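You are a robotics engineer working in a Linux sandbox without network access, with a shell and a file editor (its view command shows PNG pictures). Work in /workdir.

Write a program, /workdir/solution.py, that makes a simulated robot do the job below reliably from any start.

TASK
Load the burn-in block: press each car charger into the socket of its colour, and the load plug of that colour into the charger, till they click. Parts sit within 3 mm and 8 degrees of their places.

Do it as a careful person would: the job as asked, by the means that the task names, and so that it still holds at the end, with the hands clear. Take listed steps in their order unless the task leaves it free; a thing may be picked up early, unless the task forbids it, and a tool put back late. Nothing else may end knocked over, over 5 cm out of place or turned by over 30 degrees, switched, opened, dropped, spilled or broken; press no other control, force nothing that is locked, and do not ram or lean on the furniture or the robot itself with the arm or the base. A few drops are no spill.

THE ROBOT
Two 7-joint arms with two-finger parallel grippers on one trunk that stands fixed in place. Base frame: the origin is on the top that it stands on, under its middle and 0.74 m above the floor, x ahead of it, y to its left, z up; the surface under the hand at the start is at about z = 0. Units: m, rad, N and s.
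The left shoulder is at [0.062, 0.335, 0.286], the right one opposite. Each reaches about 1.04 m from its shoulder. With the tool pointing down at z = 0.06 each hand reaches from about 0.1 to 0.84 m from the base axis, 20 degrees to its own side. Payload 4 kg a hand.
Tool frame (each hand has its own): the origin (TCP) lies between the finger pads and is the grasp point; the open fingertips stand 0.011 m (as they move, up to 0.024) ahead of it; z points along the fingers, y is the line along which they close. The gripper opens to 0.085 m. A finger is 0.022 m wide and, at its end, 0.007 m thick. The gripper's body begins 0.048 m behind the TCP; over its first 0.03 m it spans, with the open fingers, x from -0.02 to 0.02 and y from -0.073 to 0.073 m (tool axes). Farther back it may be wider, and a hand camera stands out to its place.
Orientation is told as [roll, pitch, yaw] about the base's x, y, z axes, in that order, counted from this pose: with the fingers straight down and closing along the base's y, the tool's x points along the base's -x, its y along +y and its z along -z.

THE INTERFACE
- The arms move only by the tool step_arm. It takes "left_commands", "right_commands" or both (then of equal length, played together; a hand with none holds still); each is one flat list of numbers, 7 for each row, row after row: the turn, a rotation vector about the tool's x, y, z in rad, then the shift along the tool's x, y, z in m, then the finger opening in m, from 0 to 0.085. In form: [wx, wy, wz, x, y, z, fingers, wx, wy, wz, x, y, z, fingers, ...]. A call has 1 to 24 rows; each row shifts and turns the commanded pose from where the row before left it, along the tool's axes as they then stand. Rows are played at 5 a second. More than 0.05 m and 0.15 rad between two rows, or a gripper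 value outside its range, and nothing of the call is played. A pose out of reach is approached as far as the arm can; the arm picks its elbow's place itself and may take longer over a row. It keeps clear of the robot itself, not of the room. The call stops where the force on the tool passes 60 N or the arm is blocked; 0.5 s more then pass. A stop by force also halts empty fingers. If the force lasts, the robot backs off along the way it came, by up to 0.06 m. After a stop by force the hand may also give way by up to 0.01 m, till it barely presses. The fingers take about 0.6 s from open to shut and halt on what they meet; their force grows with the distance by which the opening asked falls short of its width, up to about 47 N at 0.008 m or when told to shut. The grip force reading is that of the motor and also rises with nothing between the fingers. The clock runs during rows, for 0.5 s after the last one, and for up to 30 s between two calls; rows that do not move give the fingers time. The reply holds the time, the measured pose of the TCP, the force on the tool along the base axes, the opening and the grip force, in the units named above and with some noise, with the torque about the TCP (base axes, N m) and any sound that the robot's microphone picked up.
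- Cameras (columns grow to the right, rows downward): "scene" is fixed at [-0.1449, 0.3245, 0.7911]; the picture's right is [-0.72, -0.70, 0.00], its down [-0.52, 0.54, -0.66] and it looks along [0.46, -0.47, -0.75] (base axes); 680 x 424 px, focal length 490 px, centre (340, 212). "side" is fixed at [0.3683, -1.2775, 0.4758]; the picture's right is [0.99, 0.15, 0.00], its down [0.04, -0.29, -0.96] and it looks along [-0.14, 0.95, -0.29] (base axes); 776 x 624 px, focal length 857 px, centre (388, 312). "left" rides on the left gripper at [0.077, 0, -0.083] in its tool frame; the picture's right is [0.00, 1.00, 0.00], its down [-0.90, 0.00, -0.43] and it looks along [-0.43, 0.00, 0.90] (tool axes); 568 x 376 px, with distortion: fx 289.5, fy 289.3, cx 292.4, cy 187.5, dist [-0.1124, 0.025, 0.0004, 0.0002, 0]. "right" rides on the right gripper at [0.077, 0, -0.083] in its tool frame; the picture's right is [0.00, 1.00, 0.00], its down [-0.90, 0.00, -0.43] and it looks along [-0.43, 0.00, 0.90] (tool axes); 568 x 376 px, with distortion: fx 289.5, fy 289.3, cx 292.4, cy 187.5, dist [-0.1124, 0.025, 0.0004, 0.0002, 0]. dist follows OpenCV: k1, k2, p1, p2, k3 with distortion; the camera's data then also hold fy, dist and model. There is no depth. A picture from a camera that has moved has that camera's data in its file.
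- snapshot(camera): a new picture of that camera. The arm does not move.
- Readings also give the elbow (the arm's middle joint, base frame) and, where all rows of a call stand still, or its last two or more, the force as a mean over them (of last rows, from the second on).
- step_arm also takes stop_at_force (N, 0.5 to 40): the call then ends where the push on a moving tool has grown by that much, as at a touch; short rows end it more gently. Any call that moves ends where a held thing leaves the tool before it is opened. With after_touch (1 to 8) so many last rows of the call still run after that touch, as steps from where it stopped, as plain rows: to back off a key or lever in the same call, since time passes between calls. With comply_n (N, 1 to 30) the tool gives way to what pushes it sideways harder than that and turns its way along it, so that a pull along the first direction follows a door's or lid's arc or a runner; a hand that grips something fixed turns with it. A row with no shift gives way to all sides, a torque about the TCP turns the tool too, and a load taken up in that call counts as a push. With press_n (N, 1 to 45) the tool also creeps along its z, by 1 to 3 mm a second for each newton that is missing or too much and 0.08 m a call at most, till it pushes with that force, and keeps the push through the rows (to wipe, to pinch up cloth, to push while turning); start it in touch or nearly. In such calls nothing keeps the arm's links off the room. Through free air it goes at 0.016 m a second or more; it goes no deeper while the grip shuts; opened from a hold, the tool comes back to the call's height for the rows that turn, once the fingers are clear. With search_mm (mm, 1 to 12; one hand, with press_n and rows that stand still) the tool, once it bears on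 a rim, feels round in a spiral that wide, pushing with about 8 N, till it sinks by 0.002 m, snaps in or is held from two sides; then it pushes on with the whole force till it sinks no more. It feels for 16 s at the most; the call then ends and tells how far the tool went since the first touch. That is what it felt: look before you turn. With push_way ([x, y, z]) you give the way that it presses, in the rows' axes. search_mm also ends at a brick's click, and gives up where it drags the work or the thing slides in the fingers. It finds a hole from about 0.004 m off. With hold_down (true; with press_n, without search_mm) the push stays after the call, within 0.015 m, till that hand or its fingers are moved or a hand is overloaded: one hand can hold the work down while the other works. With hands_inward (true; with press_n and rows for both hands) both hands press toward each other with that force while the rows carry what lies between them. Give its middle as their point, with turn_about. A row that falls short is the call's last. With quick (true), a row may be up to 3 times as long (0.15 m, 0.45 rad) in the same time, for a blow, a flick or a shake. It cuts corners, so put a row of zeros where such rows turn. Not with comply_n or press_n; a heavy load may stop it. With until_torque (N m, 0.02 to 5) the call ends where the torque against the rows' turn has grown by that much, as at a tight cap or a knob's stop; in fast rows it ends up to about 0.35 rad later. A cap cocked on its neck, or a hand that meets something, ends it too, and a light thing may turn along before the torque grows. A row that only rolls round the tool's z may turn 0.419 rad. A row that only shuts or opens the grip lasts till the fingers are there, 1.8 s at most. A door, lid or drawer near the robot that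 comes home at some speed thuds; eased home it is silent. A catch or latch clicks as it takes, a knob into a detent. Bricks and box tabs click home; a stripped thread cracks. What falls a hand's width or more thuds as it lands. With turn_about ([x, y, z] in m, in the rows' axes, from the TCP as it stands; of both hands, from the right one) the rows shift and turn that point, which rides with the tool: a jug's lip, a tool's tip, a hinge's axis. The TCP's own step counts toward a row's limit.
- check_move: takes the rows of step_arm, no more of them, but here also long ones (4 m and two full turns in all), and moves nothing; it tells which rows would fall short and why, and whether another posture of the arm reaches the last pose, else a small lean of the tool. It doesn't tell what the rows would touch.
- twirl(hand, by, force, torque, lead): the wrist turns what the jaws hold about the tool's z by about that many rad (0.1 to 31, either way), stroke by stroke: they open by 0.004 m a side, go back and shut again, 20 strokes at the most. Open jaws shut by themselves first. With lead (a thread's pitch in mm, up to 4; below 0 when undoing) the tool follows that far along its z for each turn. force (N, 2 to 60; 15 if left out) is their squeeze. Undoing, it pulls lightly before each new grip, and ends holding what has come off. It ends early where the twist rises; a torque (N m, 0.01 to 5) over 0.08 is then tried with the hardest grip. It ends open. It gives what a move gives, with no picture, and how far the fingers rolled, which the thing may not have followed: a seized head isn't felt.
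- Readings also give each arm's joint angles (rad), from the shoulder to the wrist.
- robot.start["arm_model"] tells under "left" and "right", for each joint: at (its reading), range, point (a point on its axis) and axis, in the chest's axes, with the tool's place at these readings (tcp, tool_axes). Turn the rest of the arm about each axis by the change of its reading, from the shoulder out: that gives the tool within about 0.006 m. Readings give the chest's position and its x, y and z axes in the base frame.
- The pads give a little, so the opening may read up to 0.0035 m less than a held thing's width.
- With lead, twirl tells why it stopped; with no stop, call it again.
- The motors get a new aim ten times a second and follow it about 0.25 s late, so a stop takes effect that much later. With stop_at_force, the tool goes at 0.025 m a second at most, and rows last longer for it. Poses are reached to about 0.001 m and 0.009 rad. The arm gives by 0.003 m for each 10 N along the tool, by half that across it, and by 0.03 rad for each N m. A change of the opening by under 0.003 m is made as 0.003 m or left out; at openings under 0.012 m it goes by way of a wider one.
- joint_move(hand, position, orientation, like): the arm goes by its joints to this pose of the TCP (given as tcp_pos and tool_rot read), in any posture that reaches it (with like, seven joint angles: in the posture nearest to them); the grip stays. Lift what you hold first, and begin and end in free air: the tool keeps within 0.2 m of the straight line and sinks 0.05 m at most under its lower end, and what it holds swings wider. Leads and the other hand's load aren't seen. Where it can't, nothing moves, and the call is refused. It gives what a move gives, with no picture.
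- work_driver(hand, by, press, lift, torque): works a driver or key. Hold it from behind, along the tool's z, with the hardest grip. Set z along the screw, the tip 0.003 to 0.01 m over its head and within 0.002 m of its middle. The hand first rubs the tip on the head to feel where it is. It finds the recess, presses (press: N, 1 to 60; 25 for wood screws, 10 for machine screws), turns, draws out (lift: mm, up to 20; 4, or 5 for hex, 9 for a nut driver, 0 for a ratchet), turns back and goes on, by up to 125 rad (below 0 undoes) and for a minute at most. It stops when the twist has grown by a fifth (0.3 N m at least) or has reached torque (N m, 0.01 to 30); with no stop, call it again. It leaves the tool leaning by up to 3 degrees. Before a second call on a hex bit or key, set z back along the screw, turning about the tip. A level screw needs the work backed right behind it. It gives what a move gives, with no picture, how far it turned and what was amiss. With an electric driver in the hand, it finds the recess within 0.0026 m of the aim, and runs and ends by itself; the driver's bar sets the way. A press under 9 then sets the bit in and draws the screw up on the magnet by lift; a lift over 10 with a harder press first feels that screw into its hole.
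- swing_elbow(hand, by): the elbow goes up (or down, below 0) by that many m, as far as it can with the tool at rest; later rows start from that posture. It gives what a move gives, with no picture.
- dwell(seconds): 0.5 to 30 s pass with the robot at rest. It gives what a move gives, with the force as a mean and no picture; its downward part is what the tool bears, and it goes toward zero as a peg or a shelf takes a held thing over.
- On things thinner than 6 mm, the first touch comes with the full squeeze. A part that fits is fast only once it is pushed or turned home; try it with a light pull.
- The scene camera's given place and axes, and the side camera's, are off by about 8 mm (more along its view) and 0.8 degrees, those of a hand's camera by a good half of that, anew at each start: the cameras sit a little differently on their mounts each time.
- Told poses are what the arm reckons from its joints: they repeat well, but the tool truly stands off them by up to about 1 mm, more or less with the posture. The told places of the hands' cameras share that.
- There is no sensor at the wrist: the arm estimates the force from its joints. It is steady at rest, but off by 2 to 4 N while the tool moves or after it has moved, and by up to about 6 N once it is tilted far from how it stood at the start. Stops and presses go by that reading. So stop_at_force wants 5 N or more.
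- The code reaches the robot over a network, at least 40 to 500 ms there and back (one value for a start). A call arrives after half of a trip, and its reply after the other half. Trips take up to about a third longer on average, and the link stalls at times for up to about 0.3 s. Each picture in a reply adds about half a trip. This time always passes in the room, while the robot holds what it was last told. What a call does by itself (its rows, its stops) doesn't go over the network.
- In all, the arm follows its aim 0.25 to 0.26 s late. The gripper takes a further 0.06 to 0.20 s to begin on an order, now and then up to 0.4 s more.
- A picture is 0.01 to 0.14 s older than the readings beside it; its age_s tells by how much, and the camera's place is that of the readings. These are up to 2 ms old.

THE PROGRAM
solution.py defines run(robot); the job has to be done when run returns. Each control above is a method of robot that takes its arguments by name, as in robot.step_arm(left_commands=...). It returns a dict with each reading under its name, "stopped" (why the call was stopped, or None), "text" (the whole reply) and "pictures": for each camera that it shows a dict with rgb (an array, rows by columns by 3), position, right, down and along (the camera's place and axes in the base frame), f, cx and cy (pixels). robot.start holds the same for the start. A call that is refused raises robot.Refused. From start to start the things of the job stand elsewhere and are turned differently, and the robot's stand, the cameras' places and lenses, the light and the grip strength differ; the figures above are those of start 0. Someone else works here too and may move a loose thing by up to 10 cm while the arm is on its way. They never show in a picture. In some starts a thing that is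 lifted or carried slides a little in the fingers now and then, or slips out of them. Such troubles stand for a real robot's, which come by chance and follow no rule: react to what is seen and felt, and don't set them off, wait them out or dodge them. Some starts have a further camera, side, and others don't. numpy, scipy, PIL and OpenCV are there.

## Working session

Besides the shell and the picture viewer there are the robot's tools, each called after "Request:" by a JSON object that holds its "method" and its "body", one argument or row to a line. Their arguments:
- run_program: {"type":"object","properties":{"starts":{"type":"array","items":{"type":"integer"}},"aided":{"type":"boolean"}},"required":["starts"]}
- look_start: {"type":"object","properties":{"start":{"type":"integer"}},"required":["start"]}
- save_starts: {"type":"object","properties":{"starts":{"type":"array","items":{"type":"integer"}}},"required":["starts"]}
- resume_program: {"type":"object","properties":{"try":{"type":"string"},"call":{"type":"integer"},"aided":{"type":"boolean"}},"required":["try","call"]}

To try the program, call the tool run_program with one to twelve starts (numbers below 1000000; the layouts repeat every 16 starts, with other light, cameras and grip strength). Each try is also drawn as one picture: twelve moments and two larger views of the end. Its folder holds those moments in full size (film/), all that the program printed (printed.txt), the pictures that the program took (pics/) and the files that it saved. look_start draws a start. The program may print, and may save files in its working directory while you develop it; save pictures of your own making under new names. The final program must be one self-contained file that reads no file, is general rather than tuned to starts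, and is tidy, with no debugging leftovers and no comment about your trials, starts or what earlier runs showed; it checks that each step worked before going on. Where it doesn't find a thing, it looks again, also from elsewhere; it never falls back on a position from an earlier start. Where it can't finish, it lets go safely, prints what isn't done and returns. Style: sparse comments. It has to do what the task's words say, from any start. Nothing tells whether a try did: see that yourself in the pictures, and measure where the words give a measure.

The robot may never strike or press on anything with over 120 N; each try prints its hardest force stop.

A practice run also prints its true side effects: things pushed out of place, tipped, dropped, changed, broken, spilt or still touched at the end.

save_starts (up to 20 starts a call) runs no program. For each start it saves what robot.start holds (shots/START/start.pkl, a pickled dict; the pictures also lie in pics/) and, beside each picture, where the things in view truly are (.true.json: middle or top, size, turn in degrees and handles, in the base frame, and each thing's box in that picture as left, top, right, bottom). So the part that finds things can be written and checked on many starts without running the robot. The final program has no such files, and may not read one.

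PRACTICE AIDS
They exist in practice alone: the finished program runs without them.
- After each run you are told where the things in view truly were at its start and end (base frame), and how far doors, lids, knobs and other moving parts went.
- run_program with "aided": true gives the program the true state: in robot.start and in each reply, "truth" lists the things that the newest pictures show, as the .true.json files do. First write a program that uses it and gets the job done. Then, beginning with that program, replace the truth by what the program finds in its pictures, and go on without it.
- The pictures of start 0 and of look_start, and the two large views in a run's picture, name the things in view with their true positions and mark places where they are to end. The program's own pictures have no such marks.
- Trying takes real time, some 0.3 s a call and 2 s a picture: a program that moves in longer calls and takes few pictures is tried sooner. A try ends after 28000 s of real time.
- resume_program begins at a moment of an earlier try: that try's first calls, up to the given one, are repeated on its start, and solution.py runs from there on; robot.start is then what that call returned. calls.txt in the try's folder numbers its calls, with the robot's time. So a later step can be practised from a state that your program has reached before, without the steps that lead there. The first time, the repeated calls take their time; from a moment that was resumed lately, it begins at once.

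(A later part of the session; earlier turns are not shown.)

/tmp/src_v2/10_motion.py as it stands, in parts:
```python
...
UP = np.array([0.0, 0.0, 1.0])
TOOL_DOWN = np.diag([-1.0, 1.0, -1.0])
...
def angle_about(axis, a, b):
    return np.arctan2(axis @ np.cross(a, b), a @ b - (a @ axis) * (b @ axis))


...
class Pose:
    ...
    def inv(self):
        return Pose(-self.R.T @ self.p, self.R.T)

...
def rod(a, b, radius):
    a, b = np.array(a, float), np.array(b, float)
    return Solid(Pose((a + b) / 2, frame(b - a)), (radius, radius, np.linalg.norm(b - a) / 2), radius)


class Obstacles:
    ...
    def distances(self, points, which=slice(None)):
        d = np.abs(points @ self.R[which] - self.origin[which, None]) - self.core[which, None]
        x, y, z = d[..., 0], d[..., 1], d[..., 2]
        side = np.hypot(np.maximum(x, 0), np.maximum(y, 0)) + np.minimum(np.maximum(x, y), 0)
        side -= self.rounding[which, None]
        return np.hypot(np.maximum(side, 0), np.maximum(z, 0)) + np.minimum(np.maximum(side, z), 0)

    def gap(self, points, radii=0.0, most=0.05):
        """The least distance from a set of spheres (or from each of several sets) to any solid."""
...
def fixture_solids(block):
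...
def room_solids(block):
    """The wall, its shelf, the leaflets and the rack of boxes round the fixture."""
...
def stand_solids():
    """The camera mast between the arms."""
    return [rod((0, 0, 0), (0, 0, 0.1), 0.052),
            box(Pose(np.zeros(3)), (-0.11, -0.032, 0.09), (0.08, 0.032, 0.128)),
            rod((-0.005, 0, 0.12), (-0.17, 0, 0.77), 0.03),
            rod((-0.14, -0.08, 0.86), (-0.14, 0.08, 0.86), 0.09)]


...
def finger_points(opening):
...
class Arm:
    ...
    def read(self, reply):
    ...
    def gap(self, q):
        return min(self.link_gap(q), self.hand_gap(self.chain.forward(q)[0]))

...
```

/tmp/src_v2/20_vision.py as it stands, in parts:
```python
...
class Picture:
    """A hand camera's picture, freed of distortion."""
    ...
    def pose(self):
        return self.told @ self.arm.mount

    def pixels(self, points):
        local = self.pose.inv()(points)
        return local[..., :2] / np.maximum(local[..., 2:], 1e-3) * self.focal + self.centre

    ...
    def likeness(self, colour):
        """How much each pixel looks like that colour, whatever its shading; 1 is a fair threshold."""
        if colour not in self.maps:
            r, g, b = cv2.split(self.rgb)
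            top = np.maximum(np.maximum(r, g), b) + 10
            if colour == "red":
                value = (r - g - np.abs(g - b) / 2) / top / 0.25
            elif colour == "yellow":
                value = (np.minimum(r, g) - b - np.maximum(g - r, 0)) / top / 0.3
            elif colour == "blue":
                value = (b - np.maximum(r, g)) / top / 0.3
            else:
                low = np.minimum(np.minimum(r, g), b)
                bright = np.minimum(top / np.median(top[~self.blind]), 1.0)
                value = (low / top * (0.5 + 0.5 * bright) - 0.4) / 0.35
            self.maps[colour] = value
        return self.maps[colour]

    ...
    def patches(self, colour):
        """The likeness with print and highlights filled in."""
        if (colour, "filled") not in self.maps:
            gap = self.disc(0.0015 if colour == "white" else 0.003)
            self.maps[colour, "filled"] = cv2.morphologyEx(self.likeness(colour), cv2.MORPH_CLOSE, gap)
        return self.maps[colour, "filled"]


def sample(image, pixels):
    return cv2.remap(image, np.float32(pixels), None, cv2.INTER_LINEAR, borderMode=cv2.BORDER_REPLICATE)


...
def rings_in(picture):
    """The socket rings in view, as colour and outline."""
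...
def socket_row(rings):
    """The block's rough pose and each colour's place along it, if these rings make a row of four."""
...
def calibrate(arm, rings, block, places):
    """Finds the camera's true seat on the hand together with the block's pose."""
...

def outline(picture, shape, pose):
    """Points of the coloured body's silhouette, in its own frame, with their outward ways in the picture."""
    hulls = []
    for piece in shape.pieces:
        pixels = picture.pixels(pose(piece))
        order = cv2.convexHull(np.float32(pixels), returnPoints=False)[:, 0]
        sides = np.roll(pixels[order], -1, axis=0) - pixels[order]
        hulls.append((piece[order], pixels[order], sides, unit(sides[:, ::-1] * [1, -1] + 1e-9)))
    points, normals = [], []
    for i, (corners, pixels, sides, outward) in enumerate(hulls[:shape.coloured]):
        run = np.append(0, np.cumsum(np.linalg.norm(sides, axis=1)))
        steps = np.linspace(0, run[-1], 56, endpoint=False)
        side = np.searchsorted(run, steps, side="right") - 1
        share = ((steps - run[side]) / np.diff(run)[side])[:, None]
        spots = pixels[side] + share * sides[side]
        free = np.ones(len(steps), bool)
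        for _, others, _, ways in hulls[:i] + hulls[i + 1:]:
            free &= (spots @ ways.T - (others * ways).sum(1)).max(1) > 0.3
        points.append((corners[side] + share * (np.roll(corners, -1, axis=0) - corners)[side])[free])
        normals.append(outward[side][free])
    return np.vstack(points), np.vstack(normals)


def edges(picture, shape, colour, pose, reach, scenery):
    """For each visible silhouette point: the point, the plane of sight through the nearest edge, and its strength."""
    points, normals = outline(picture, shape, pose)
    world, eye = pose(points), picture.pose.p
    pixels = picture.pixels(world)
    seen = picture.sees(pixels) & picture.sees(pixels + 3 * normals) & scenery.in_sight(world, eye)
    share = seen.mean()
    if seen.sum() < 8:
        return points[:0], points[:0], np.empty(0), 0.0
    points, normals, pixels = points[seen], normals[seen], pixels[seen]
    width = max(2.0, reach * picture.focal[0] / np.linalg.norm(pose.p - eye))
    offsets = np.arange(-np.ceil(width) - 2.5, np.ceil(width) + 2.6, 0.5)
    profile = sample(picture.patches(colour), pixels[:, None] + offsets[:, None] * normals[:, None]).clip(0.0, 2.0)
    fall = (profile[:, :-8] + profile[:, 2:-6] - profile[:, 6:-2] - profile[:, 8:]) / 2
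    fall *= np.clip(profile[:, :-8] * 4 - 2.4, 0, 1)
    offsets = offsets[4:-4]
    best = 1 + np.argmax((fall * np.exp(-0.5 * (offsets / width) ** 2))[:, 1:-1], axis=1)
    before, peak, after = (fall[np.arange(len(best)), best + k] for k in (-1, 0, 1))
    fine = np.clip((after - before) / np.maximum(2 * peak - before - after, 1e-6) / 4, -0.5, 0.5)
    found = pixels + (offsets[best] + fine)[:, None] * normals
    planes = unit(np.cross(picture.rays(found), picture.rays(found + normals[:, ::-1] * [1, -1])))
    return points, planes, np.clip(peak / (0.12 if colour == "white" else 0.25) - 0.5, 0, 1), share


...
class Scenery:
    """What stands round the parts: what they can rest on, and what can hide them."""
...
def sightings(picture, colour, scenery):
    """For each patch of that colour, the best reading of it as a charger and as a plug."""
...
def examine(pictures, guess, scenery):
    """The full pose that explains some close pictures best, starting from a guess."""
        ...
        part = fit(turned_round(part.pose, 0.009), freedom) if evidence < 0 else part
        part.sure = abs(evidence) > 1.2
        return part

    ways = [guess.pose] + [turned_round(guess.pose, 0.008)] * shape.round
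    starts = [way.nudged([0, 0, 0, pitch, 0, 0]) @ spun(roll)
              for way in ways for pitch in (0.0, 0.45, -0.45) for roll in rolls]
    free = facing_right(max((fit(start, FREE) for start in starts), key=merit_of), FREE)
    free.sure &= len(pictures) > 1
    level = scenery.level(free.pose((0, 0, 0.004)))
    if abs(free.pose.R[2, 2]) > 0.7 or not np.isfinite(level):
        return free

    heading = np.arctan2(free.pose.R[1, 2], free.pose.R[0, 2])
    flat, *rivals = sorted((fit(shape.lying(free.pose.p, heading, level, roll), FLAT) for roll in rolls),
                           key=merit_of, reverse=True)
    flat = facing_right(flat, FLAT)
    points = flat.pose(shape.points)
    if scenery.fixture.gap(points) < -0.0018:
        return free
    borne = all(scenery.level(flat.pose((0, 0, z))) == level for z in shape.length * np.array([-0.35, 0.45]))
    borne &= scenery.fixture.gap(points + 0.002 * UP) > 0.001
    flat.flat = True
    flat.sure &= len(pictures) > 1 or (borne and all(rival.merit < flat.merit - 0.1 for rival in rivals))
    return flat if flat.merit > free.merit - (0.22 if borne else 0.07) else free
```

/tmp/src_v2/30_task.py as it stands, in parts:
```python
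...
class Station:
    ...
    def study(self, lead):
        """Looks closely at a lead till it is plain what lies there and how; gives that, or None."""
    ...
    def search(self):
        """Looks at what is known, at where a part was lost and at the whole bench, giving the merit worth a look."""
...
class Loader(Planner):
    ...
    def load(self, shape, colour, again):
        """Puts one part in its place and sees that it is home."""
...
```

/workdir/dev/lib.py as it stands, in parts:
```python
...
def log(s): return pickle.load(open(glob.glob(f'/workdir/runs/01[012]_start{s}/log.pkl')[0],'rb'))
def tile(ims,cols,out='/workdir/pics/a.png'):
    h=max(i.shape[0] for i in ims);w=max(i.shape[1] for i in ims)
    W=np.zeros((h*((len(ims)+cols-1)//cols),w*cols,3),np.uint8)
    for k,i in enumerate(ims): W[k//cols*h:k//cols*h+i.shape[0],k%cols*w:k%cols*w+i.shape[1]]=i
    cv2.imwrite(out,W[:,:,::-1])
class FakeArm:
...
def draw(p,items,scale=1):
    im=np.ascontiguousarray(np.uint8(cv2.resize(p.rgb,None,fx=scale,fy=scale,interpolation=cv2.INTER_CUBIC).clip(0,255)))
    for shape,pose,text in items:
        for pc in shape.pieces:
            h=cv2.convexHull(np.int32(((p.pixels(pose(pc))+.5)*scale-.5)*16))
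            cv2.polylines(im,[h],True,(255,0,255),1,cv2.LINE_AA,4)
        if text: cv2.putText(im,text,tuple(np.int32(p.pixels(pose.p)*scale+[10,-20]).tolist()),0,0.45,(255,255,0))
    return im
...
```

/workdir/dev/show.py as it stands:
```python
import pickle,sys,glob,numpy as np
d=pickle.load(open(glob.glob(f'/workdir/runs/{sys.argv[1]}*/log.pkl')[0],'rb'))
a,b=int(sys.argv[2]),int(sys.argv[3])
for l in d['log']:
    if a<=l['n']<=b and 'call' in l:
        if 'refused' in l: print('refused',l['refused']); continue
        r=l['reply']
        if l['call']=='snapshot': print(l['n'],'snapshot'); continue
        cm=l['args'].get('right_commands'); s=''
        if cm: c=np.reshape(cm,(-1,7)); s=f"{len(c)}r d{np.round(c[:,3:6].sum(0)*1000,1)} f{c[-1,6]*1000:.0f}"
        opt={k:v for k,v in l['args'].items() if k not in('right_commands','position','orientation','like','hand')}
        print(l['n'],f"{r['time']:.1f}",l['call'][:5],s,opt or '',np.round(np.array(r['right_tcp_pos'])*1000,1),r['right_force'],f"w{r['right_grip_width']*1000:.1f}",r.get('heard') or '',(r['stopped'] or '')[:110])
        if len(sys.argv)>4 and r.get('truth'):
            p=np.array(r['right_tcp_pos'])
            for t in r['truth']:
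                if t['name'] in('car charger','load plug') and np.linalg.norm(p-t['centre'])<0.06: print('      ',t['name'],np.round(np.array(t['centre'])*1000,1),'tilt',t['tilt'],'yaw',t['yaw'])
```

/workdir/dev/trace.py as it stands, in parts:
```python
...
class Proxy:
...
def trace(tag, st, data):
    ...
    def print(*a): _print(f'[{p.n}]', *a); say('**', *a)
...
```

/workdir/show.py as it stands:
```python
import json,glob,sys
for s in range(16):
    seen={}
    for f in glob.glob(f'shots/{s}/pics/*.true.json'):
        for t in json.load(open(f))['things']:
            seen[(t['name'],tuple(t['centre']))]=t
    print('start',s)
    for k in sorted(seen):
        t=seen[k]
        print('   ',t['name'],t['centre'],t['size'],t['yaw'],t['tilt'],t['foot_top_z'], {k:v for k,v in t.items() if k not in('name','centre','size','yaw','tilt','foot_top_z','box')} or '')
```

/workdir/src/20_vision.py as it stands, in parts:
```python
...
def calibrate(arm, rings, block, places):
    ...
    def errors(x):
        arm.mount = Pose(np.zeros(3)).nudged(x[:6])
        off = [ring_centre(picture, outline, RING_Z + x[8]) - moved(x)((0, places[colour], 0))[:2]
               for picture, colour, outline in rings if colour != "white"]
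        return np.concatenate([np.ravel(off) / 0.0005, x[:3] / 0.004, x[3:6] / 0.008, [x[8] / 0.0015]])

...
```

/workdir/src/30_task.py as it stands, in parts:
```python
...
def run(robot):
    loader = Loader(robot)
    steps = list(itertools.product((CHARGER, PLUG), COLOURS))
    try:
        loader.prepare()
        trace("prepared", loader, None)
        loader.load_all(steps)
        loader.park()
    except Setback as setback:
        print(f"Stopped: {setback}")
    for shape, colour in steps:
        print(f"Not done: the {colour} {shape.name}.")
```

```bash
cd /workdir && cat > dev/g1.py <<'E'
exec(open('/workdir/dev/lib.py').read())
def posed(r,a='right'): return Pose(np.array(r[a+'_tcp_pos']),Rotation.from_euler('xyz',r[a+'_tool_rot']).as_matrix()@TOOL_DOWN)
d=pickle.load(open(glob.glob(f'/workdir/runs/{sys.argv[1]}*/log.pkl')[0],'rb'))
tb=[t for t in d['start']['truth'] if t['name']=='burn-in block'][0]; b=Pose(np.array(tb['centre'])*[1,1,0])
for n in map(int,sys.argv[2:]):
    l=[l for l in d['log'] if l['n']==n and 'reply' in l][0]; r=l['reply']; T=posed(r); P=finger_points(r['right_grip_width'])
    D=Obstacles(fixture_solids(b)+stand_solids()).distances(T(P))
    print(n,r['stopped'] and r['stopped'][:20],np.round(T.p*1000,1),r['right_force'],r['right_torque'])
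    for k in np.argsort(D.min(1))[:3]: j=D[k].argmin(); print('   solid',k,'gap %.1f'%(D[k,j]*1000),'tool',np.round(P[j]*1000),'block',np.round(b.inv()(T(P[j]))*1000))
E
python dev/g1.py 019_start6 246 263 282; python dev/show.py 019_start6 262 263; python - <<'E'
import pickle,cv2,numpy as np
d=pickle.load(open('/workdir/runs/019_start6/log.pkl','rb'))
ims=[l['reply']['pictures']['right']['rgb'] for l in d['log'] if l['n'] in (244,261,324,327) and l.get('call')=='snapshot']
cv2.imwrite('/workdir/pics/a.png',np.vstack([np.hstack(ims[:2]),np.hstack(ims[2:])])[:,:,::-1])
E
```

```text
246 stopped in row 6 (ri [ 200.9 -151.7   42.8] [-0.8, 0.1, 2.4] [-0.03, 0.01, -0.1]
   solid 3 gap 6.1 tool [ 20. -51. -23.] block [-43.  18.  62.]
   solid 1 gap 6.3 tool [11. 18. 23.] block [-85. -41.  18.]
   solid 0 gap 18.2 tool [11. 25. 23.] block [-87. -47.  18.]
263 stopped in row 5 (ri [ 200.1 -151.5   42.5] [0.0, 0.6, 2.1] [-0.19, 0.06, 0.09]
   solid 1 gap 6.0 tool [-11.  25.  23.] block [-71.   0.  18.]
   solid 3 gap 7.6 tool [-20.  51. -23.] block [-45.  19.  61.]
   solid 0 gap 18.0 tool [-11.  25.  23.] block [-71.   0.  18.]
282 None [ 197.9 -145.7   42.4] [0.0, 0.8, -0.1] [-0.09, 0.12, -0.07]
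   solid 1 gap 1.6 tool [11. 25. 23.] block [-86.   4.  13.]
   solid 0 gap 12.9 tool [11. 25. 23.] block [-86.   4.  13.]
   solid 3 gap 16.6 tool [-20.  51. -23.] block [-54.  31.  57.]
262 416.2 step_ 4r d[-9.3  0.6 44. ] f36 {'stop_at_force': 15} [ 200.5 -151.9   63.9] [0.9, 1.1, 0.1] w36.3  
263 418.1 step_ 5r d[-5.2  0.  24.5] f36 {'stop_at_force': 10} [ 200.1 -151.5   42.5] [0.0, 0.6, 2.1] w36.3  stopped in row 5 (right hand): the force on the tool changed by as much as was asked; the commanded pose now l
```

View /workdir/pics/a.png

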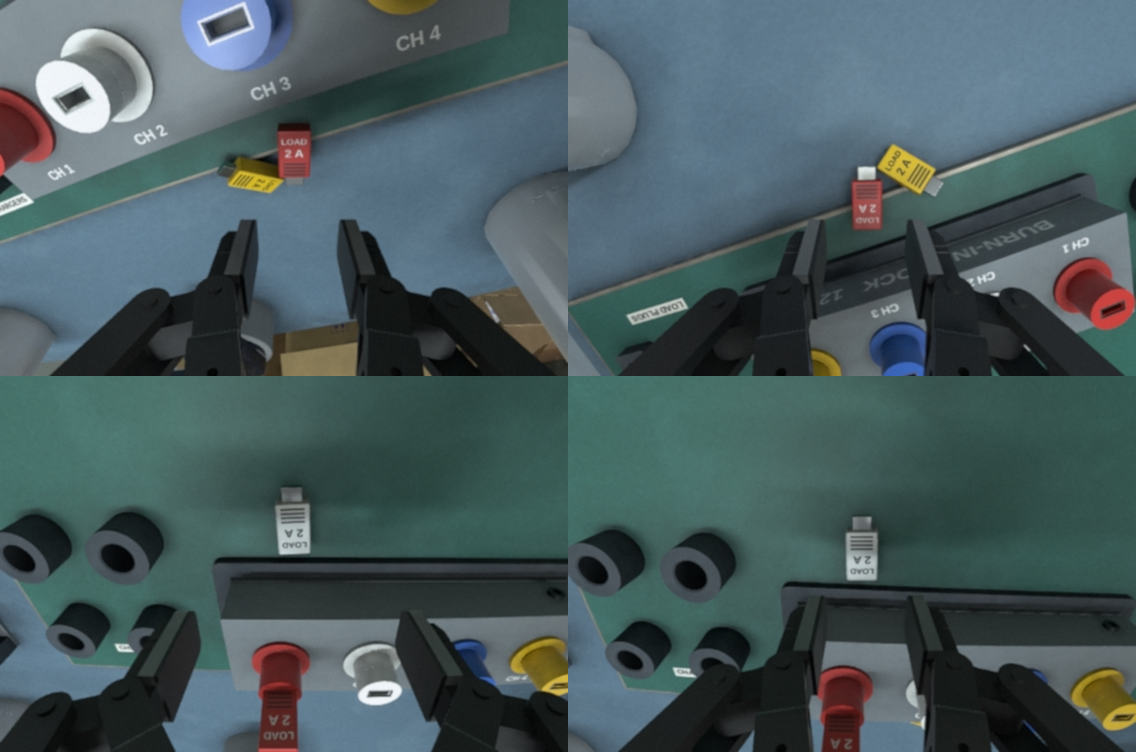

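```bash
cd /workdir && cat > dev/track.py <<'E'
import pickle,sys,glob,numpy as np
d=pickle.load(open(glob.glob(f'/workdir/runs/{sys.argv[1]}*/log.pkl')[0],'rb'))
a,b=int(sys.argv[2]),int(sys.argv[3]); seen=[]
for l in d['log']:
    for t in (l.get('reply') or {}).get('truth') or []:
        if t['name'] in('car charger','load plug'):
            c=np.array(t['centre'])
            if not any(n==t['name'] and np.linalg.norm(c-p)<0.004 for n,p in seen):
                seen.append((t['name'],c))
                if a<=l['n']<=b and c[2]<0.05: print(l['n'],t['name'],np.round(c*1000),t['tilt'],t['yaw'])
E
p(){ echo "== $1"; awk -v a=$2 -v b=$3 '{n=substr($1,2)+0; if(n>=a&&n<=b&&$3!="plug"&&$3!="slot")print}' runs/$1/trace.txt | cut -c1-150;  python dev/track.py $1 $2 $3; }; p 019_start12 300 320; p 019_start11 305 332;  p 019_start11 458 495; p 019_start7 360 430;  p 019_start7 480 500; p 019_start7 545 660
```

```text
== 019_start12
[303 t536] study white plug n1 m0.91 flat sure (412.7,-227.4,18.1) true load plug(2.3,-0.6,-0.1) tilt 90
[303 t536] plan right D 1.3 w20+16 lean25v tool-in-part (0.0,21.7,15.3)
[306 t542] check m0.74 moved 8.2
[316 t555] study white plug n1 m0.98 flat sure (413.5,-227.7,18.1) true load plug(1.5,-0.3,-0.1) tilt 90
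[316 t555] plan right D 1.6 w20+16 lean36^ tool-in-part (-0.0,21.0,17.1)
[319 t569] check m0.98 moved 0.2
== 019_start11
[308 t596] study white plug n1 m0.96 free-13 ? (320.5,-280.8,16.1) true load plug(3.5,-2.2,4.9) tilt 97
[310 t598] study white plug n2 m0.82 free-3 ? (322.0,-281.1,21.7) true load plug(2.0,-1.9,-0.7) tilt 97
[312 t604] study white plug n3 m0.88 free-6 sure (325.0,-281.9,24.5) true load plug(-1.0,-1.1,-3.5) tilt 97
[312 t604] plan right s 5.0 w20+16 lean48v tool-in-part (4.1,23.6,7.4)
[316 t628] check m0.41 moved 4.9
[329 t652] study white plug n1 m0.97 free-13 ? (336.3,-280.0,22.1) true load plug(-2.3,-1.0,-1.1) tilt 97
[331 t655] study white plug n2 m0.85 free-8 sure (333.9,-281.7,29.5) true load plug(0.1,0.7,-8.5) tilt 97
[331 t655] plan right s 3.5 w20+16 lean36v tool-in-part (3.8,-21.8,3.6)
319 load plug [ 334. -281.   21.] 97 4.0
== 019_start11
[460 t886] study white plug n1 m0.97 free-6 ? (318.2,-281.4,15.2) true load plug(2.8,-2.6,5.8) tilt 97
[462 t889] study white plug n2 m0.80 free-9 sure (322.3,-282.2,21.5) true load plug(-1.3,-1.8,-0.5) tilt 97
[462 t889] plan right s 2.3 w20+16 lean12v tool-in-part (0.0,18.8,3.6)
[465 t895] check m0.85 moved 3.8
[480 t919] study white plug n1 m0.85 flat sure (411.7,-279.6,18.0) true load plug(-0.7,-4.4,-0.0) tilt 90
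[480 t919] plan right D 1.2 w20+16 lean36v tool-in-part (-0.0,21.0,17.1)
[483 t925] check m0.74 moved 7.0
[493 t939] study white plug n1 m0.97 free0 ? (412.6,-283.2,18.8) true load plug(-1.6,-0.8,-0.8) tilt 90
[495 t942] study white plug n2 m0.65 flat sure (410.9,-282.9,18.0) true load plug(0.1,-1.1,-0.0) tilt 90
[495 t942] plan right D 1.5 w20+16 lean36^ tool-in-part (0.0,21.0,17.1)
473 load plug [ 410. -284.   46.] 87 0.0
474 load plug [ 410. -284.   20.] 87 0.0
== 019_start7
[370 t685] study white plug n1 m0.89 free-32 ? (189.1,89.0,-2.3) None
[372 t688] study white plug n2 m0.48 free56 ? (189.5,80.1,-4.2) None
[375 t693] study white plug n3 m0.82 free-47 ? (189.6,81.7,-2.3) None
[383 t717] study white plug n1 m0.88 free33 ? (165.4,77.6,-21.8) None
[386 t722] study white plug n1 m0.44 flat ? (262.3,-236.6,67.0) true car charger(-27.3,16.6,-12.0) tilt 0
[388 t725] study white plug n2 m0.60 free-2 ? (262.3,-236.5,59.8) true car charger(-27.3,16.5,-4.8) tilt 0
[390 t728] study white plug n3 m0.58 free-1 ? (260.5,-241.9,59.9) true car charger(-25.5,21.9,-4.9) tilt 0
[392 t732] study white plug n1 m0.32 flat ? (115.9,-492.6,7.0) None
[394 t735] study white plug n2 m0.28 free54 ? (128.1,-481.4,8.1) None
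[398 t747] study white plug n1 m0.15 flat ? (223.8,-483.4,11.0) None
[400 t750] study white plug n2 m0.28 free48 ? (221.3,-480.0,5.5) None
[406 t764] study white plug n1 m0.46 free-28 ? (198.1,252.2,26.0) None
[410 t771] study white plug n2 m0.11 flat ? (193.1,254.2,11.0) None
[414 t778] study white plug n1 m0.26 flat ? (194.4,-504.6,11.0) None
[416 t792] study white plug n2 m0.23 free65 ? (220.1,-511.6,28.9) None
[421 t802] study white plug n1 m0.91 free45 ? (292.7,-67.2,18.0) true load plug(6.3,8.2,4.0) tilt 90
[424 t810] study white plug n2 m0.60 flat ? (298.2,-59.5,23.0) true load plug(0.8,0.5,-1.0) tilt 90
[426 t813] study white plug n3 m0.74 free-5 ? (295.8,-68.8,25.2) true load plug(3.2,9.8,-3.2) tilt 90
[426 t813] plan right s 3.2 w12+16 lean26v tool-in-part (-24.5,0.0,-9.3)
[429 t818] check m0.46 moved 7.3
== 019_start7
[486 t919] study yellow plug n1 m0.86 flat sure (122.1,-250.3,7.0) true load plug(0.9,0.3,-1.0) tilt 90
[486 t919] plan left s 3.0 w20+16 lean12v tool-in-part (-0.0,21.3,2.7)
[498 t956] check m0.91 moved 5.9
== 019_start7
[557 t1063] study white plug n1 m0.97 free7 ? (305.7,-63.9,17.2) true load plug(-6.7,4.9,4.8) tilt 90
[561 t1070] study white plug n2 m0.47 flat sure (298.1,-58.8,23.0) true load plug(0.9,-0.2,-1.0) tilt 90
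[563 t1073] study white plug n3 m0.58 flat sure (297.9,-59.2,23.0) true load plug(1.1,0.2,-1.0) tilt 90
[565 t1076] study white plug n1 m0.44 flat ? (456.9,6.2,23.0) None
[567 t1081] study white plug n2 m0.71 free-1 ? (451.0,4.6,18.0) None
[569 t1084] study white plug n3 m0.61 free-0 ? (450.5,4.6,17.0) None
[569 t1084] plan right s 4.1 w43+16 lean12^ tool-in-part (16.4,-13.1,0.0)
[572 t1091] check m0.66 moved 0.9
[587 t1113] study white plug n1 m0.68 flat ? (210.0,-52.8,71.0) true car charger(25.0,12.8,-16.0) tilt 0
[589 t1117] study white plug n2 m0.63 free1 sure (206.6,-53.3,54.4) true car charger(28.4,13.3,0.6) tilt 0
[596 t1152] study white plug n1 m0.58 flat ? (250.5,-16.7,71.0) true car charger(-15.5,-23.3,-16.0) tilt 0
[598 t1155] study white plug n2 m0.51 free-1 ? (259.1,-16.7,60.7) true car charger(-24.1,-23.3,-5.7) tilt 0
[600 t1160] study white plug n3 m0.68 free1 ? (250.1,-18.0,57.8) true car charger(-15.1,-22.0,-2.8) tilt 0
[607 t1189] study white plug n1 m0.91 free46 ? (286.3,-64.1,11.9) true load plug(12.7,5.1,10.1) tilt 90
[610 t1193] study white plug n2 m0.58 free16 ? (285.5,-63.2,10.0) true load plug(13.5,4.2,12.0) tilt 90
[613 t1198] study white plug n3 m0.74 flat sure (297.9,-59.3,23.0) true load plug(1.1,0.3,-1.0) tilt 90
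[613 t1198] plan right s 3.3 w43+16 lean12v tool-in-part (-15.3,-0.4,0.0)
[616 t1206] check m0.50 moved 9.0
[627 t1220] study white plug n1 m0.92 flat ? (298.2,-59.2,23.0) true load plug(0.8,0.2,-1.0) tilt 90
[629 t1223] study white plug n2 m0.79 flat sure (298.2,-59.2,23.0) true load plug(0.8,0.2,-1.0) tilt 90
[629 t1223] plan right s 3.7 w12+11 lean10v tool-in-part (24.6,-4.5,4.5)
[632 t1238] check m0.93 moved 0.5
[646 t1260] study white plug n1 m0.95 free-5 ? (347.0,-82.3,17.2) true load plug(10.0,3.3,4.8) tilt 90
[648 t1264] study white plug n2 m0.75 flat sure (356.7,-79.4,23.0) true load plug(0.3,0.4,-1.0) tilt 90
[648 t1264] plan right D 1.3 w12+16 lean45v tool-in-part (15.9,0.0,18.1)
[654 t1278] check m0.77 moved 1.2
639 load plug [359. -79.  48.] 90 -1.0
640 load plug [359. -79.  23.] 90 -1.0
```

```bash
cd /workdir && cat > dev/lib2.py <<'E'
exec(open('/workdir/dev/lib.py').read())
def posed(r,a='right'): return Pose(np.array(r[a+'_tcp_pos']),Rotation.from_euler('xyz',r[a+'_tool_rot']).as_matrix()@TOOL_DOWN)
@functools.lru_cache(2)
def load(run):
    """pictures by call number (with .truth), and the scenery"""
    d=pickle.load(open(glob.glob(f'/workdir/runs/{run}/log.pkl')[0],'rb')); P={}; last=None
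    prep=[l for l in d['log'] if l.get('tag')=='prepared'][0]; block=Pose(*prep['block'])
    for l in d['log']:
        r=l.get('reply')
        if r and 'right_tcp_pos' in r: last=r
        if r and l['call']=='snapshot':
            c=l['args']['camera']; arm=FakeArm(); arm.mount=Pose(*prep['mount']) if c=='right' else arm.mount
            arm.pose=posed(last,c); arm.width=last[c+'_grip_width']
            P[l['n']]=functools.partial(mk,r['pictures'][c],arm,r.get('truth'))
    peds=[rod((0.062,y,0),(0.062,y,0.33),0.05) for y in (-.335,.335)]
    return P,Scenery(block,room_solids(block)+stand_solids()+peds),d
def mk(data,arm,truth):
    p=Picture(data,arm); p.truth=truth; return p
def crop(p,at,items=(),r=70,scale=2,colour='white',text=''):
    u,v=np.int32(p.pixels(np.array(at))); im=draw(p,items,scale)
    lk=cv2.resize(np.uint8(np.clip(p.patches(colour)*140,0,255)),None,fx=scale,fy=scale)
    out=[]
    for a in (im,np.dstack([lk]*3)):
        a=np.pad(a,((r*scale,)*2,(r*scale,)*2,(0,0))); out.append(a[v*scale:(v+2*r)*scale,u*scale:(u+2*r)*scale])
    o=np.ascontiguousarray(np.vstack(out)); cv2.putText(o,text,(4,14),0,0.45,(255,255,0)); return o
E
cat > /tmp/t.py <<'E'
exec(open('/workdir/dev/lib2.py').read())
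ims=[]
for run,items in (('019_start11',[(308,(.324,-.283,.021)),(310,(.324,-.283,.021)),(316,(.324,-.283,.021)),(480,(.411,-.284,.018))]),('019_start12',[(306,(.415,-.228,.018))]),
   ('019_start7',[(370,(.189,.085,0)),(375,(.189,.085,0)),(421,(.299,-.059,.022)),(424,(.299,-.059,.022)),(426,(.299,-.059,.022)),(567,(.451,.005,.018)),(589,(.207,-.053,.054))])):
    P,sc,d=load(run)
    for n,at in items: ims.append(crop(P[n](),at,r=60,text=f'{run[9:]} {n}'))
tile(ims,6)
E
python /tmp/t.py
```

```text
(no output)
```

View /workdir/pics/a.png

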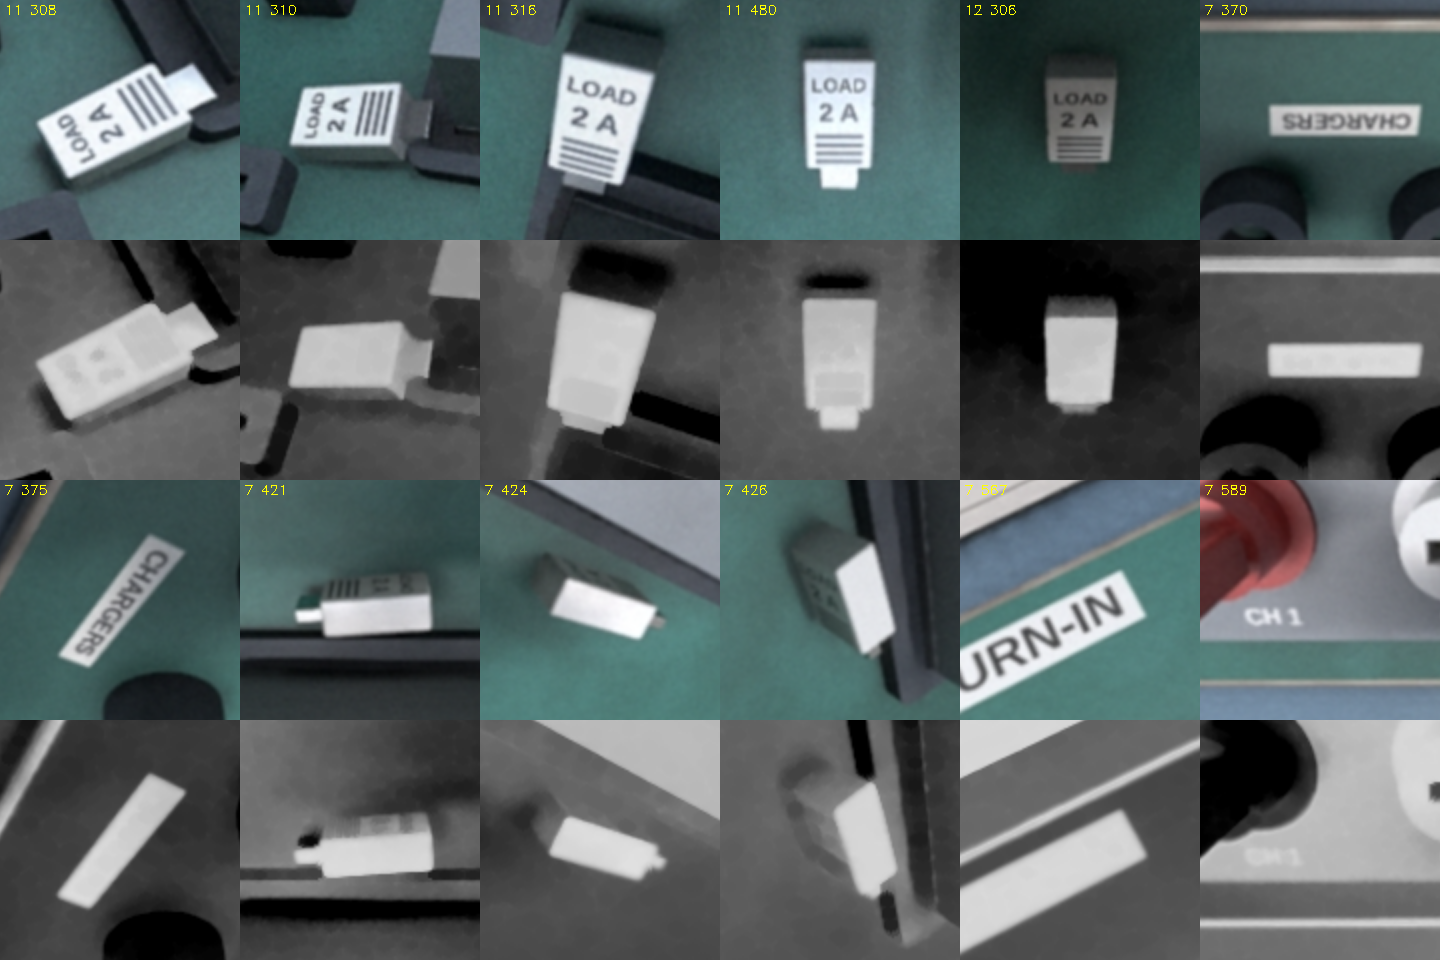

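```bash
cd /workdir && cat > dev/sub.py <<'E'
def sub(p,old,new):
    s=open(p).read(); assert s.count(old)==1,(p,old[:60],s.count(old)); open(p,'w').write(s.replace(old,new))
def between(p,a,b,new):
    s=open(p).read(); i=s.index(a); j=s.index(b,i+1) if b else len(s); open(p,'w').write(s[:i]+new+s[j:])
M='/workdir/src/10_motion.py'; V='/workdir/src/20_vision.py'; G='/workdir/src/25_grips.py'; T='/workdir/src/30_task.py'
E
python - <<'E'
exec(open('/workdir/dev/sub.py').read())
sub(V,'''            else:
                low = np.minimum(np.minimum(r, g), b)
''','''            elif colour == "light":
                value = np.log(low) / 3
            else:
''')
sub(V,'''            top = np.maximum(np.maximum(r, g), b) + 10
''','''            low, top = np.minimum(np.minimum(r, g), b), np.maximum(np.maximum(r, g), b) + 10
''')
sub(V,'0.0015 if colour == "white" else 0.003','0.0015 if colour in ("white", "light") else 0.003')
sub(V,'''def outline(picture, shape, pose):
    """Points of the coloured body's silhouette, in its own frame, with their outward ways in the picture."""
    hulls = []
    for piece in shape.pieces:
''','''def outline(picture, shape, pose, top_only):
    """Points of the coloured body's silhouette, in its own frame, with their outward ways in the picture."""
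    hulls, (body, *rest) = [], shape.pieces
    if top_only:
        body = body[(np.sign(body - body.mean(0)) * pose.R[2] > 0.5).any(1)]
    for piece in (body, *rest):
''')
sub(V,'''    points, normals = outline(picture, shape, pose)
''','''    # The upright faces of a white plug mirror the bench, so only its top stands out.
    top_only = colour == "white" and not shape.round
    points, normals = outline(picture, shape, pose, top_only)
''')
sub(V,'''    profile = sample(picture.patches(colour), pixels[:, None] + offsets[:, None] * normals[:, None]).clip(0.0, 2.0)
    fall = (profile[:, :-8] + profile[:, 2:-6] - profile[:, 6:-2] - profile[:, 8:]) / 2
    fall *= np.clip(profile[:, :-8] * 4 - 2.4, 0, 1)
''','''    across = pixels[:, None] + offsets[:, None] * normals[:, None]
    profile = sample(picture.patches("light" if top_only else colour), across).clip(0.0, 2.0)
    fall = (profile[:, :-8] + profile[:, 2:-6] - profile[:, 6:-2] - profile[:, 8:]) / 2
    fall *= np.clip(sample(picture.patches(colour), across[:, :-8]) * 4 - 2.4, 0, 1)
''')
between(V,'    free.sure &= len(pictures) > 1','    heading = ','''    free.sure &= len(pictures) > 1
    rival_merit = free.merit
    if len(pictures) > 1 and scenery.tops.gap(free.pose(shape.points)) < -0.006:
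        free.merit *= 0.3
    level = scenery.level(free.pose((0, 0, 0.004)))
    if abs(free.pose.R[2, 2]) > 0.7 or not np.isfinite(level):
        return free

''')
sub(V,'flat.merit > free.merit - (0.22','flat.merit > rival_merit - (0.22')
E
cat > dev/e2.py <<'E'
# replays study() decisions on logged picture sequences of one colour
exec(open('/workdir/dev/lib2.py').read())
col=sys.argv[1]
for run in sys.argv[2:]:
    P,sc,d=load(run); lines=open(f'/workdir/runs/{run}/trace.txt').read().split('\n'); seqs=[]
    for l in lines:
        w=l.split()
        if len(w)>5 and w[2]=='study' and w[3]==col:
            n=int(w[0][1:]); at=np.array([x for x in w if x[0]=='('][0][1:-1].split(','),float)/1000
            if w[5]=='n1': seqs.append([])
            if seqs: seqs[-1].append((n,at))
    for seq in seqs:
        pics=[]; txt=f'{run[:3]}/{run[9:]} {seq[0][0]}'; prev=[]
        for n,at in seq:
            pics.append(P[n]()); here=[s for s in sightings(pics[-1],col,sc) if np.linalg.norm((s.pose.p-seq[-1][1])[:2])<0.035]
            sets=[pics] if len(pics)<3 else [pics[1:],pics[::2]]
            e=max((examine(v,g,sc) for g in here+prev for v in sets),key=merit_of,default=None)
            if not e: txt+=' | none'; continue
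            prev=[e]; T=[t for t in pics[-1].truth if t['name'] in('car charger','load plug') and t['centre'][2]<0.05]
            t=min(T,key=lambda t:np.linalg.norm(t['centre']-e.pose.p),default=None); err=t and np.linalg.norm(t['centre']-e.pose.p)*1000
            txt+=f" | {e.shape.name[0]}{e.merit:.2f}{'f' if e.flat else ''}{'S' if e.sure else ''} "+(f'e{err:.1f}' if t and err<30 else 'FALSE')
        print(txt,flush=True)
E
export OMP_NUM_THREADS=1; python dev/e2.py white 019_start7 019_start5 019_start6 019_start8 018_start0 > /tmp/a.txt & python dev/e2.py white 019_start11 019_start12 019_start9 019_start10 018_start1 > /tmp/b.txt; wait; cat /tmp/a.txt /tmp/b.txt
```

```text
019/7 72 | c0.81fS e1.8
019/7 311 | p0.99fS e1.2
019/7 328 | p0.99fS e1.2 | p0.97fS e1.3
019/7 370 | p0.85 FALSE | p0.58S FALSE | p0.47 FALSE
019/7 383 | none
019/7 386 | none | none | none
019/7 392 | none | none
019/7 398 | none | none
019/7 406 | none | none
019/7 414 | none | none
019/7 421 | p0.76 e12.5 | p0.24 e13.1 | p0.97fS e1.2
019/7 557 | p0.74 e14.3 | p0.96f e1.4 | p0.98 FALSE
019/7 565 | none | none | none
019/7 587 | none | none
019/7 596 | c0.45fS FALSE | c0.29fS FALSE | c0.25fS FALSE
019/7 607 | p0.79 e8.4 | p0.89f e1.5 | p0.92fS e1.0
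019/7 627 | p0.81 e7.2 | p0.92fS e1.0
019/7 646 | p0.82 e15.9 | p0.82fS e1.1
019/5 73 | c0.99fS e1.8
019/5 306 | p0.88fS e1.2 | p0.96fS e1.0
019/6 69 | c0.94fS e1.8
019/6 324 | p0.86fS e1.0
019/6 342 | none | p0.15 FALSE
019/6 346 | p0.88fS e0.7
019/8 73 | c0.88fS e1.5
019/8 271 | p0.99fS e1.0 | p0.98fS e0.9
018/0 69 | c0.98fS e1.4
018/0 287 | p1.00fS e1.5
019/11 70 | c0.90fS e1.5
019/11 308 | p0.96fS e3.1 | p0.89fS e3.0 | p0.98S e1.5
019/11 329 | p0.93f e3.4 | p0.97S e1.0
019/11 460 | p0.92f e3.1 | p0.97S e2.0
019/11 480 | p0.97fS e1.1
019/11 493 | p0.97fS e1.8 | p0.88fS e1.5
019/12 69 | c0.78fS e1.2
019/12 303 | p0.88fS e1.9
019/12 316 | p0.97fS e1.4
019/9 75 | c0.92fS e1.7
019/9 93 | c0.90fS e1.4
019/9 424 | p0.98fS e1.6
019/10 72 | c0.95fS e1.5
019/10 273 | none | none
019/10 277 | p0.95fS e1.2
018/1 72 | c0.94fS e2.0
018/1 89 | c0.97fS e1.5
018/1 351 | p0.68 FALSE | p0.43 FALSE
018/1 355 | p0.98fS e2.0 | p0.91fS e2.6
```

```bash
cd /workdir && cat > /tmp/t.py <<'E'
exec(open('/workdir/dev/lib.py').read())
rows=[]
for f in sorted(glob.glob('/workdir/runs/01[89]*/log.pkl')):
    d=pickle.load(open(f,'rb')); g=None
    for l in d['log']:
        if l.get('tag') in('gripped','hover'):
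            tool=Pose(*l['pose']); pose=tool@Pose(l['held'][2],l['held'][3]).inv()
            T=[t for t in l['shot'].get('truth') or [] if l['held'][0] in t['name']]
            t=min(T,key=lambda t:np.linalg.norm(t['centre']-pose.p),default=None)
            e=None if t is None else (t['centre']-pose.p)*1000
            if l['tag']=='gripped': g=(tool,pose,e,l['force'])
            elif e is not None and g[2] is not None and np.linalg.norm(e)<3.5 and abs(g[1].R[2,2])<.2:
                ax=g[1].R[:,2]; A=np.column_stack([UP,ax]); B=tool.R@g[0].R.T@A
                rows.append((l['held'][0]=='plug',g[0].R[2,0]>0,*(g[2]@A),*(e@B),g[3][2],l['block'][0][2]*1000))
R=np.array(rows,float)
for pl in (0,1):
  for up in (0,1):
    r=R[(R[:,0]==pl)&(R[:,1]==up)]; print('plug' if pl else 'chg','^' if up else 'v',len(r),'gripped up,axial',r[:,2:4].mean(0).round(2),r[:,2:4].std(0).round(2),'hover',r[:,4:6].mean(0).round(2),r[:,4:6].std(0).round(2),'Fz',r[:,6].mean().round(1))
print(np.corrcoef(R[:,4],R[:,7])[0,1],np.polyfit(R[:,7],R[:,4],1))
E
python /tmp/t.py; python dev/show.py 019_start7 343 354 | cut -c1-110;python dev/show.py 018_start1 452 457 | cut -c1-110
```

```text
chg v 17 gripped up,axial [-0.54  0.2 ] [0.56 0.81] hover [-0.4   0.26] [0.63 1.18] Fz 1.3
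chg ^ 21 gripped up,axial [-0.63 -0.37] [0.6  0.85] hover [-0.8  -0.25] [0.76 0.82] Fz 0.9
plug v 18 gripped up,axial [-0.48  1.02] [0.55 0.75] hover [-0.48  0.85] [0.57 0.71] Fz 1.3
plug ^ 24 gripped up,axial [-0.21 -0.3 ] [0.61 0.84] hover [-0.28 -0.41] [0.57 0.98] Fz 1.2
-0.7595768875260753 [-0.86443088 -0.19273872]
343 653.5 step_ 2r d[-2.4 -0.   1.8] f0  [ 255.  -100.3  125.5] [-0.8, -1.3, 2.1] w20.0  
344 654.6 step_ 2r d[-2.4 -0.   1.8] f0  [ 254.8 -100.2  123.5] [-1.0, -1.9, 4.8] w20.0  
345 655.6 step_ 2r d[-2.4 -0.   1.8] f0  [ 255.  -100.2  123.3] [-0.2, -2.3, 13.1] w20.0  
346 656.7 step_ 2r d[-2.4 -0.   1.8] f0  [ 254.4 -100.6  122.9] [-0.7, -3.0, 21.0] w20.0  
347 657.8 step_ 2r d[-2.4 -0.   1.8] f0  [ 254.6 -100.6  122.7] [0.3, -3.8, 29.3] w20.0  
348 658.8 step_ 2r d[-2.4 -0.   1.8] f0  [ 254.8 -100.5  122.5] [0.6, -4.0, 34.4] w20.0  
349 659.9 step_ 2r d[-2.4 -0.   1.8] f0  [ 255.6 -100.2  122.1] [1.8, -4.5, 40.8] w20.0  
350 660.9 step_ 2r d[-2.4 -0.   1.8] f0  [ 257.9 -100.3  119.6] [6.0, -4.5, 41.9] w20.0  
351 662.0 step_ 2r d[-2.6 -0.   1.5] f0  [ 259.6 -100.1  117.1] [9.9, -4.7, 42.8] w20.0  
352 663.0 step_ 2r d[-2.9 -0.1  1.1] f0  [ 262.  -100.5  113.6] [12.1, -4.3, 42.1] w20.0  
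353 664.1 step_ 2r d[-3. -0.  1.] f0  [ 264.7 -100.4  109.4] [13.4, -5.9, 38.0] w20.0  
354 665.1 step_ 2r d[-3.1 -0.2  0.9] f0  [ 266.7 -100.7  105.1] [14.6, -5.7, 33.2] w20.0  
452 956.9 step_ 2r d[-2.7 -0.   1.3] f0  [ 308.9 -318.4  118. ] [0.2, -1.4, 23.0] w20.1  
453 958.2 step_ 2r d[-2.7 -0.   1.3] f0  [ 309.  -318.6  117.5] [0.2, -1.8, 30.8] w20.1  
454 959.5 step_ 2r d[-1.6 -0.   0.8] f0  [ 309.1 -318.6  117.4] [0.4, -2.0, 35.9] w20.1  
455 960.8 step_ 2r d[ 20.1  -0.3 -10.8] f0  [ 309.7 -318.2  126.3] [-0.6, 1.6, -2.1] w20.1  
456 962.0 step_ 1r d[1.6 0.3 3.6] f0 {'stop_at_force': 15} [ 305.6 -317.9  126.1] [0.0, 0.2, -1.0] w20.1  
457 963.2 step_ 2r d[ 0.5 -0.3  0.2] f0  [ 305.  -318.7  127.2] [0.3, 0.6, -1.2] w20.1  
```

```bash
cd /workdir && cat > /tmp/t.py <<'E'
exec(open('/workdir/dev/lib2.py').read())
import re
srcfn=re.search(r'def calibrate.*?return moved\(x\)\n',src,re.S).group(0)
data=[]
for f in sorted(glob.glob('/workdir/runs/01[6789]*/log.pkl')):
    run=f.split('/')[-2]; P,sc,d=load(run); n0=[l['n'] for l in d['log'] if l.get('tag')=='prepared'][0]
    pics=[P[n]() for n in P if n<=n0]; arm=FakeArm()
    for p in pics: p.arm=arm
    rings=[(p,*r) for p in pics for r in rings_in(p).items()]
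    for p in pics: p.rgb=None; p.maps={}
    tb=[t for t in d['start']['truth'] if t['name']=='burn-in block'][0]
    data.append((arm,rings,np.array(tb['centre'])*[1,1,0]))
for zp,tp,rp in ((.0015,.004,.008),(.0003,.004,.008),(.0001,.004,.008),(.0001,.003,.005)):
    exec(srcfn.replace('x[8] / 0.0015',f'x[8] / {zp}').replace('x[:3] / 0.004, x[3:6] / 0.008',f'x[:3] / {tp}, x[3:6] / {rp}'))
    E=[]
    for arm,rings,c in data:
        arm.mount=Pose(np.zeros(3)); b,pl=socket_row(rings); b=calibrate(arm,rings,b,pl); E.append([*(b.p-c)*1000,np.degrees(angle_about(UP,np.array([0,1.,0]),b.R[:,1]))])
    E=np.array(E); print(zp,tp,'mean',E.mean(0).round(2),'std',E.std(0).round(2),'x:',E[:,0].round(1))
E
python /tmp/t.py
```

```text
Traceback (most recent call last):
  File "/tmp/t.py", line 11, in <module>
    tb=[t for t in d['start']['truth'] if t['name']=='burn-in block'][0]
       ~~~~~~~~~~~~~~~~~~~~~~~~~~~~~~~~~~~~~~~~~~~~~~~~~~~~~~~~~~~~~~^^^
IndexError: list index out of range
```

```bash
cd /workdir && sed -i "s/    tb=\[t for t in d\['start'\]\['truth'\] if t\['name'\]=='burn-in block'\]\[0\]/    tb=[t for p in pics for t in p.truth if t['name']=='burn-in block'][0]/" /tmp/t.py && python /tmp/t.py
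```

```text
0.0015 0.004 mean [-0.19  0.32  0.33  0.03] std [0.7  0.83 0.54 0.05] x: [-0.7  0.3 -0.5  0.6 -0.2 -0.7  0.4  0.6  0.8 -1.6 -1.2  0.1 -0.6 -0.7
  0.5]
0.0003 0.004 mean [-0.26  0.31  0.04  0.02] std [0.71 0.83 0.06 0.05] x: [-0.8  0.3 -0.6  0.7 -0.3 -0.8  0.2  0.5  0.8 -1.6 -1.3  0.1 -0.8 -0.5
  0.3]
0.0001 0.004 mean [-0.27  0.31  0.    0.02] std [0.71 0.83 0.01 0.05] x: [-0.8  0.3 -0.6  0.7 -0.4 -0.8  0.2  0.5  0.8 -1.6 -1.3  0.1 -0.9 -0.5
  0.2]
0.0001 0.003 mean [-0.26  0.31  0.    0.02] std [0.71 0.83 0.01 0.05] x: [-0.8  0.3 -0.6  0.7 -0.4 -0.8  0.2  0.6  0.8 -1.6 -1.3  0.2 -0.9 -0.5
  0.3]
```

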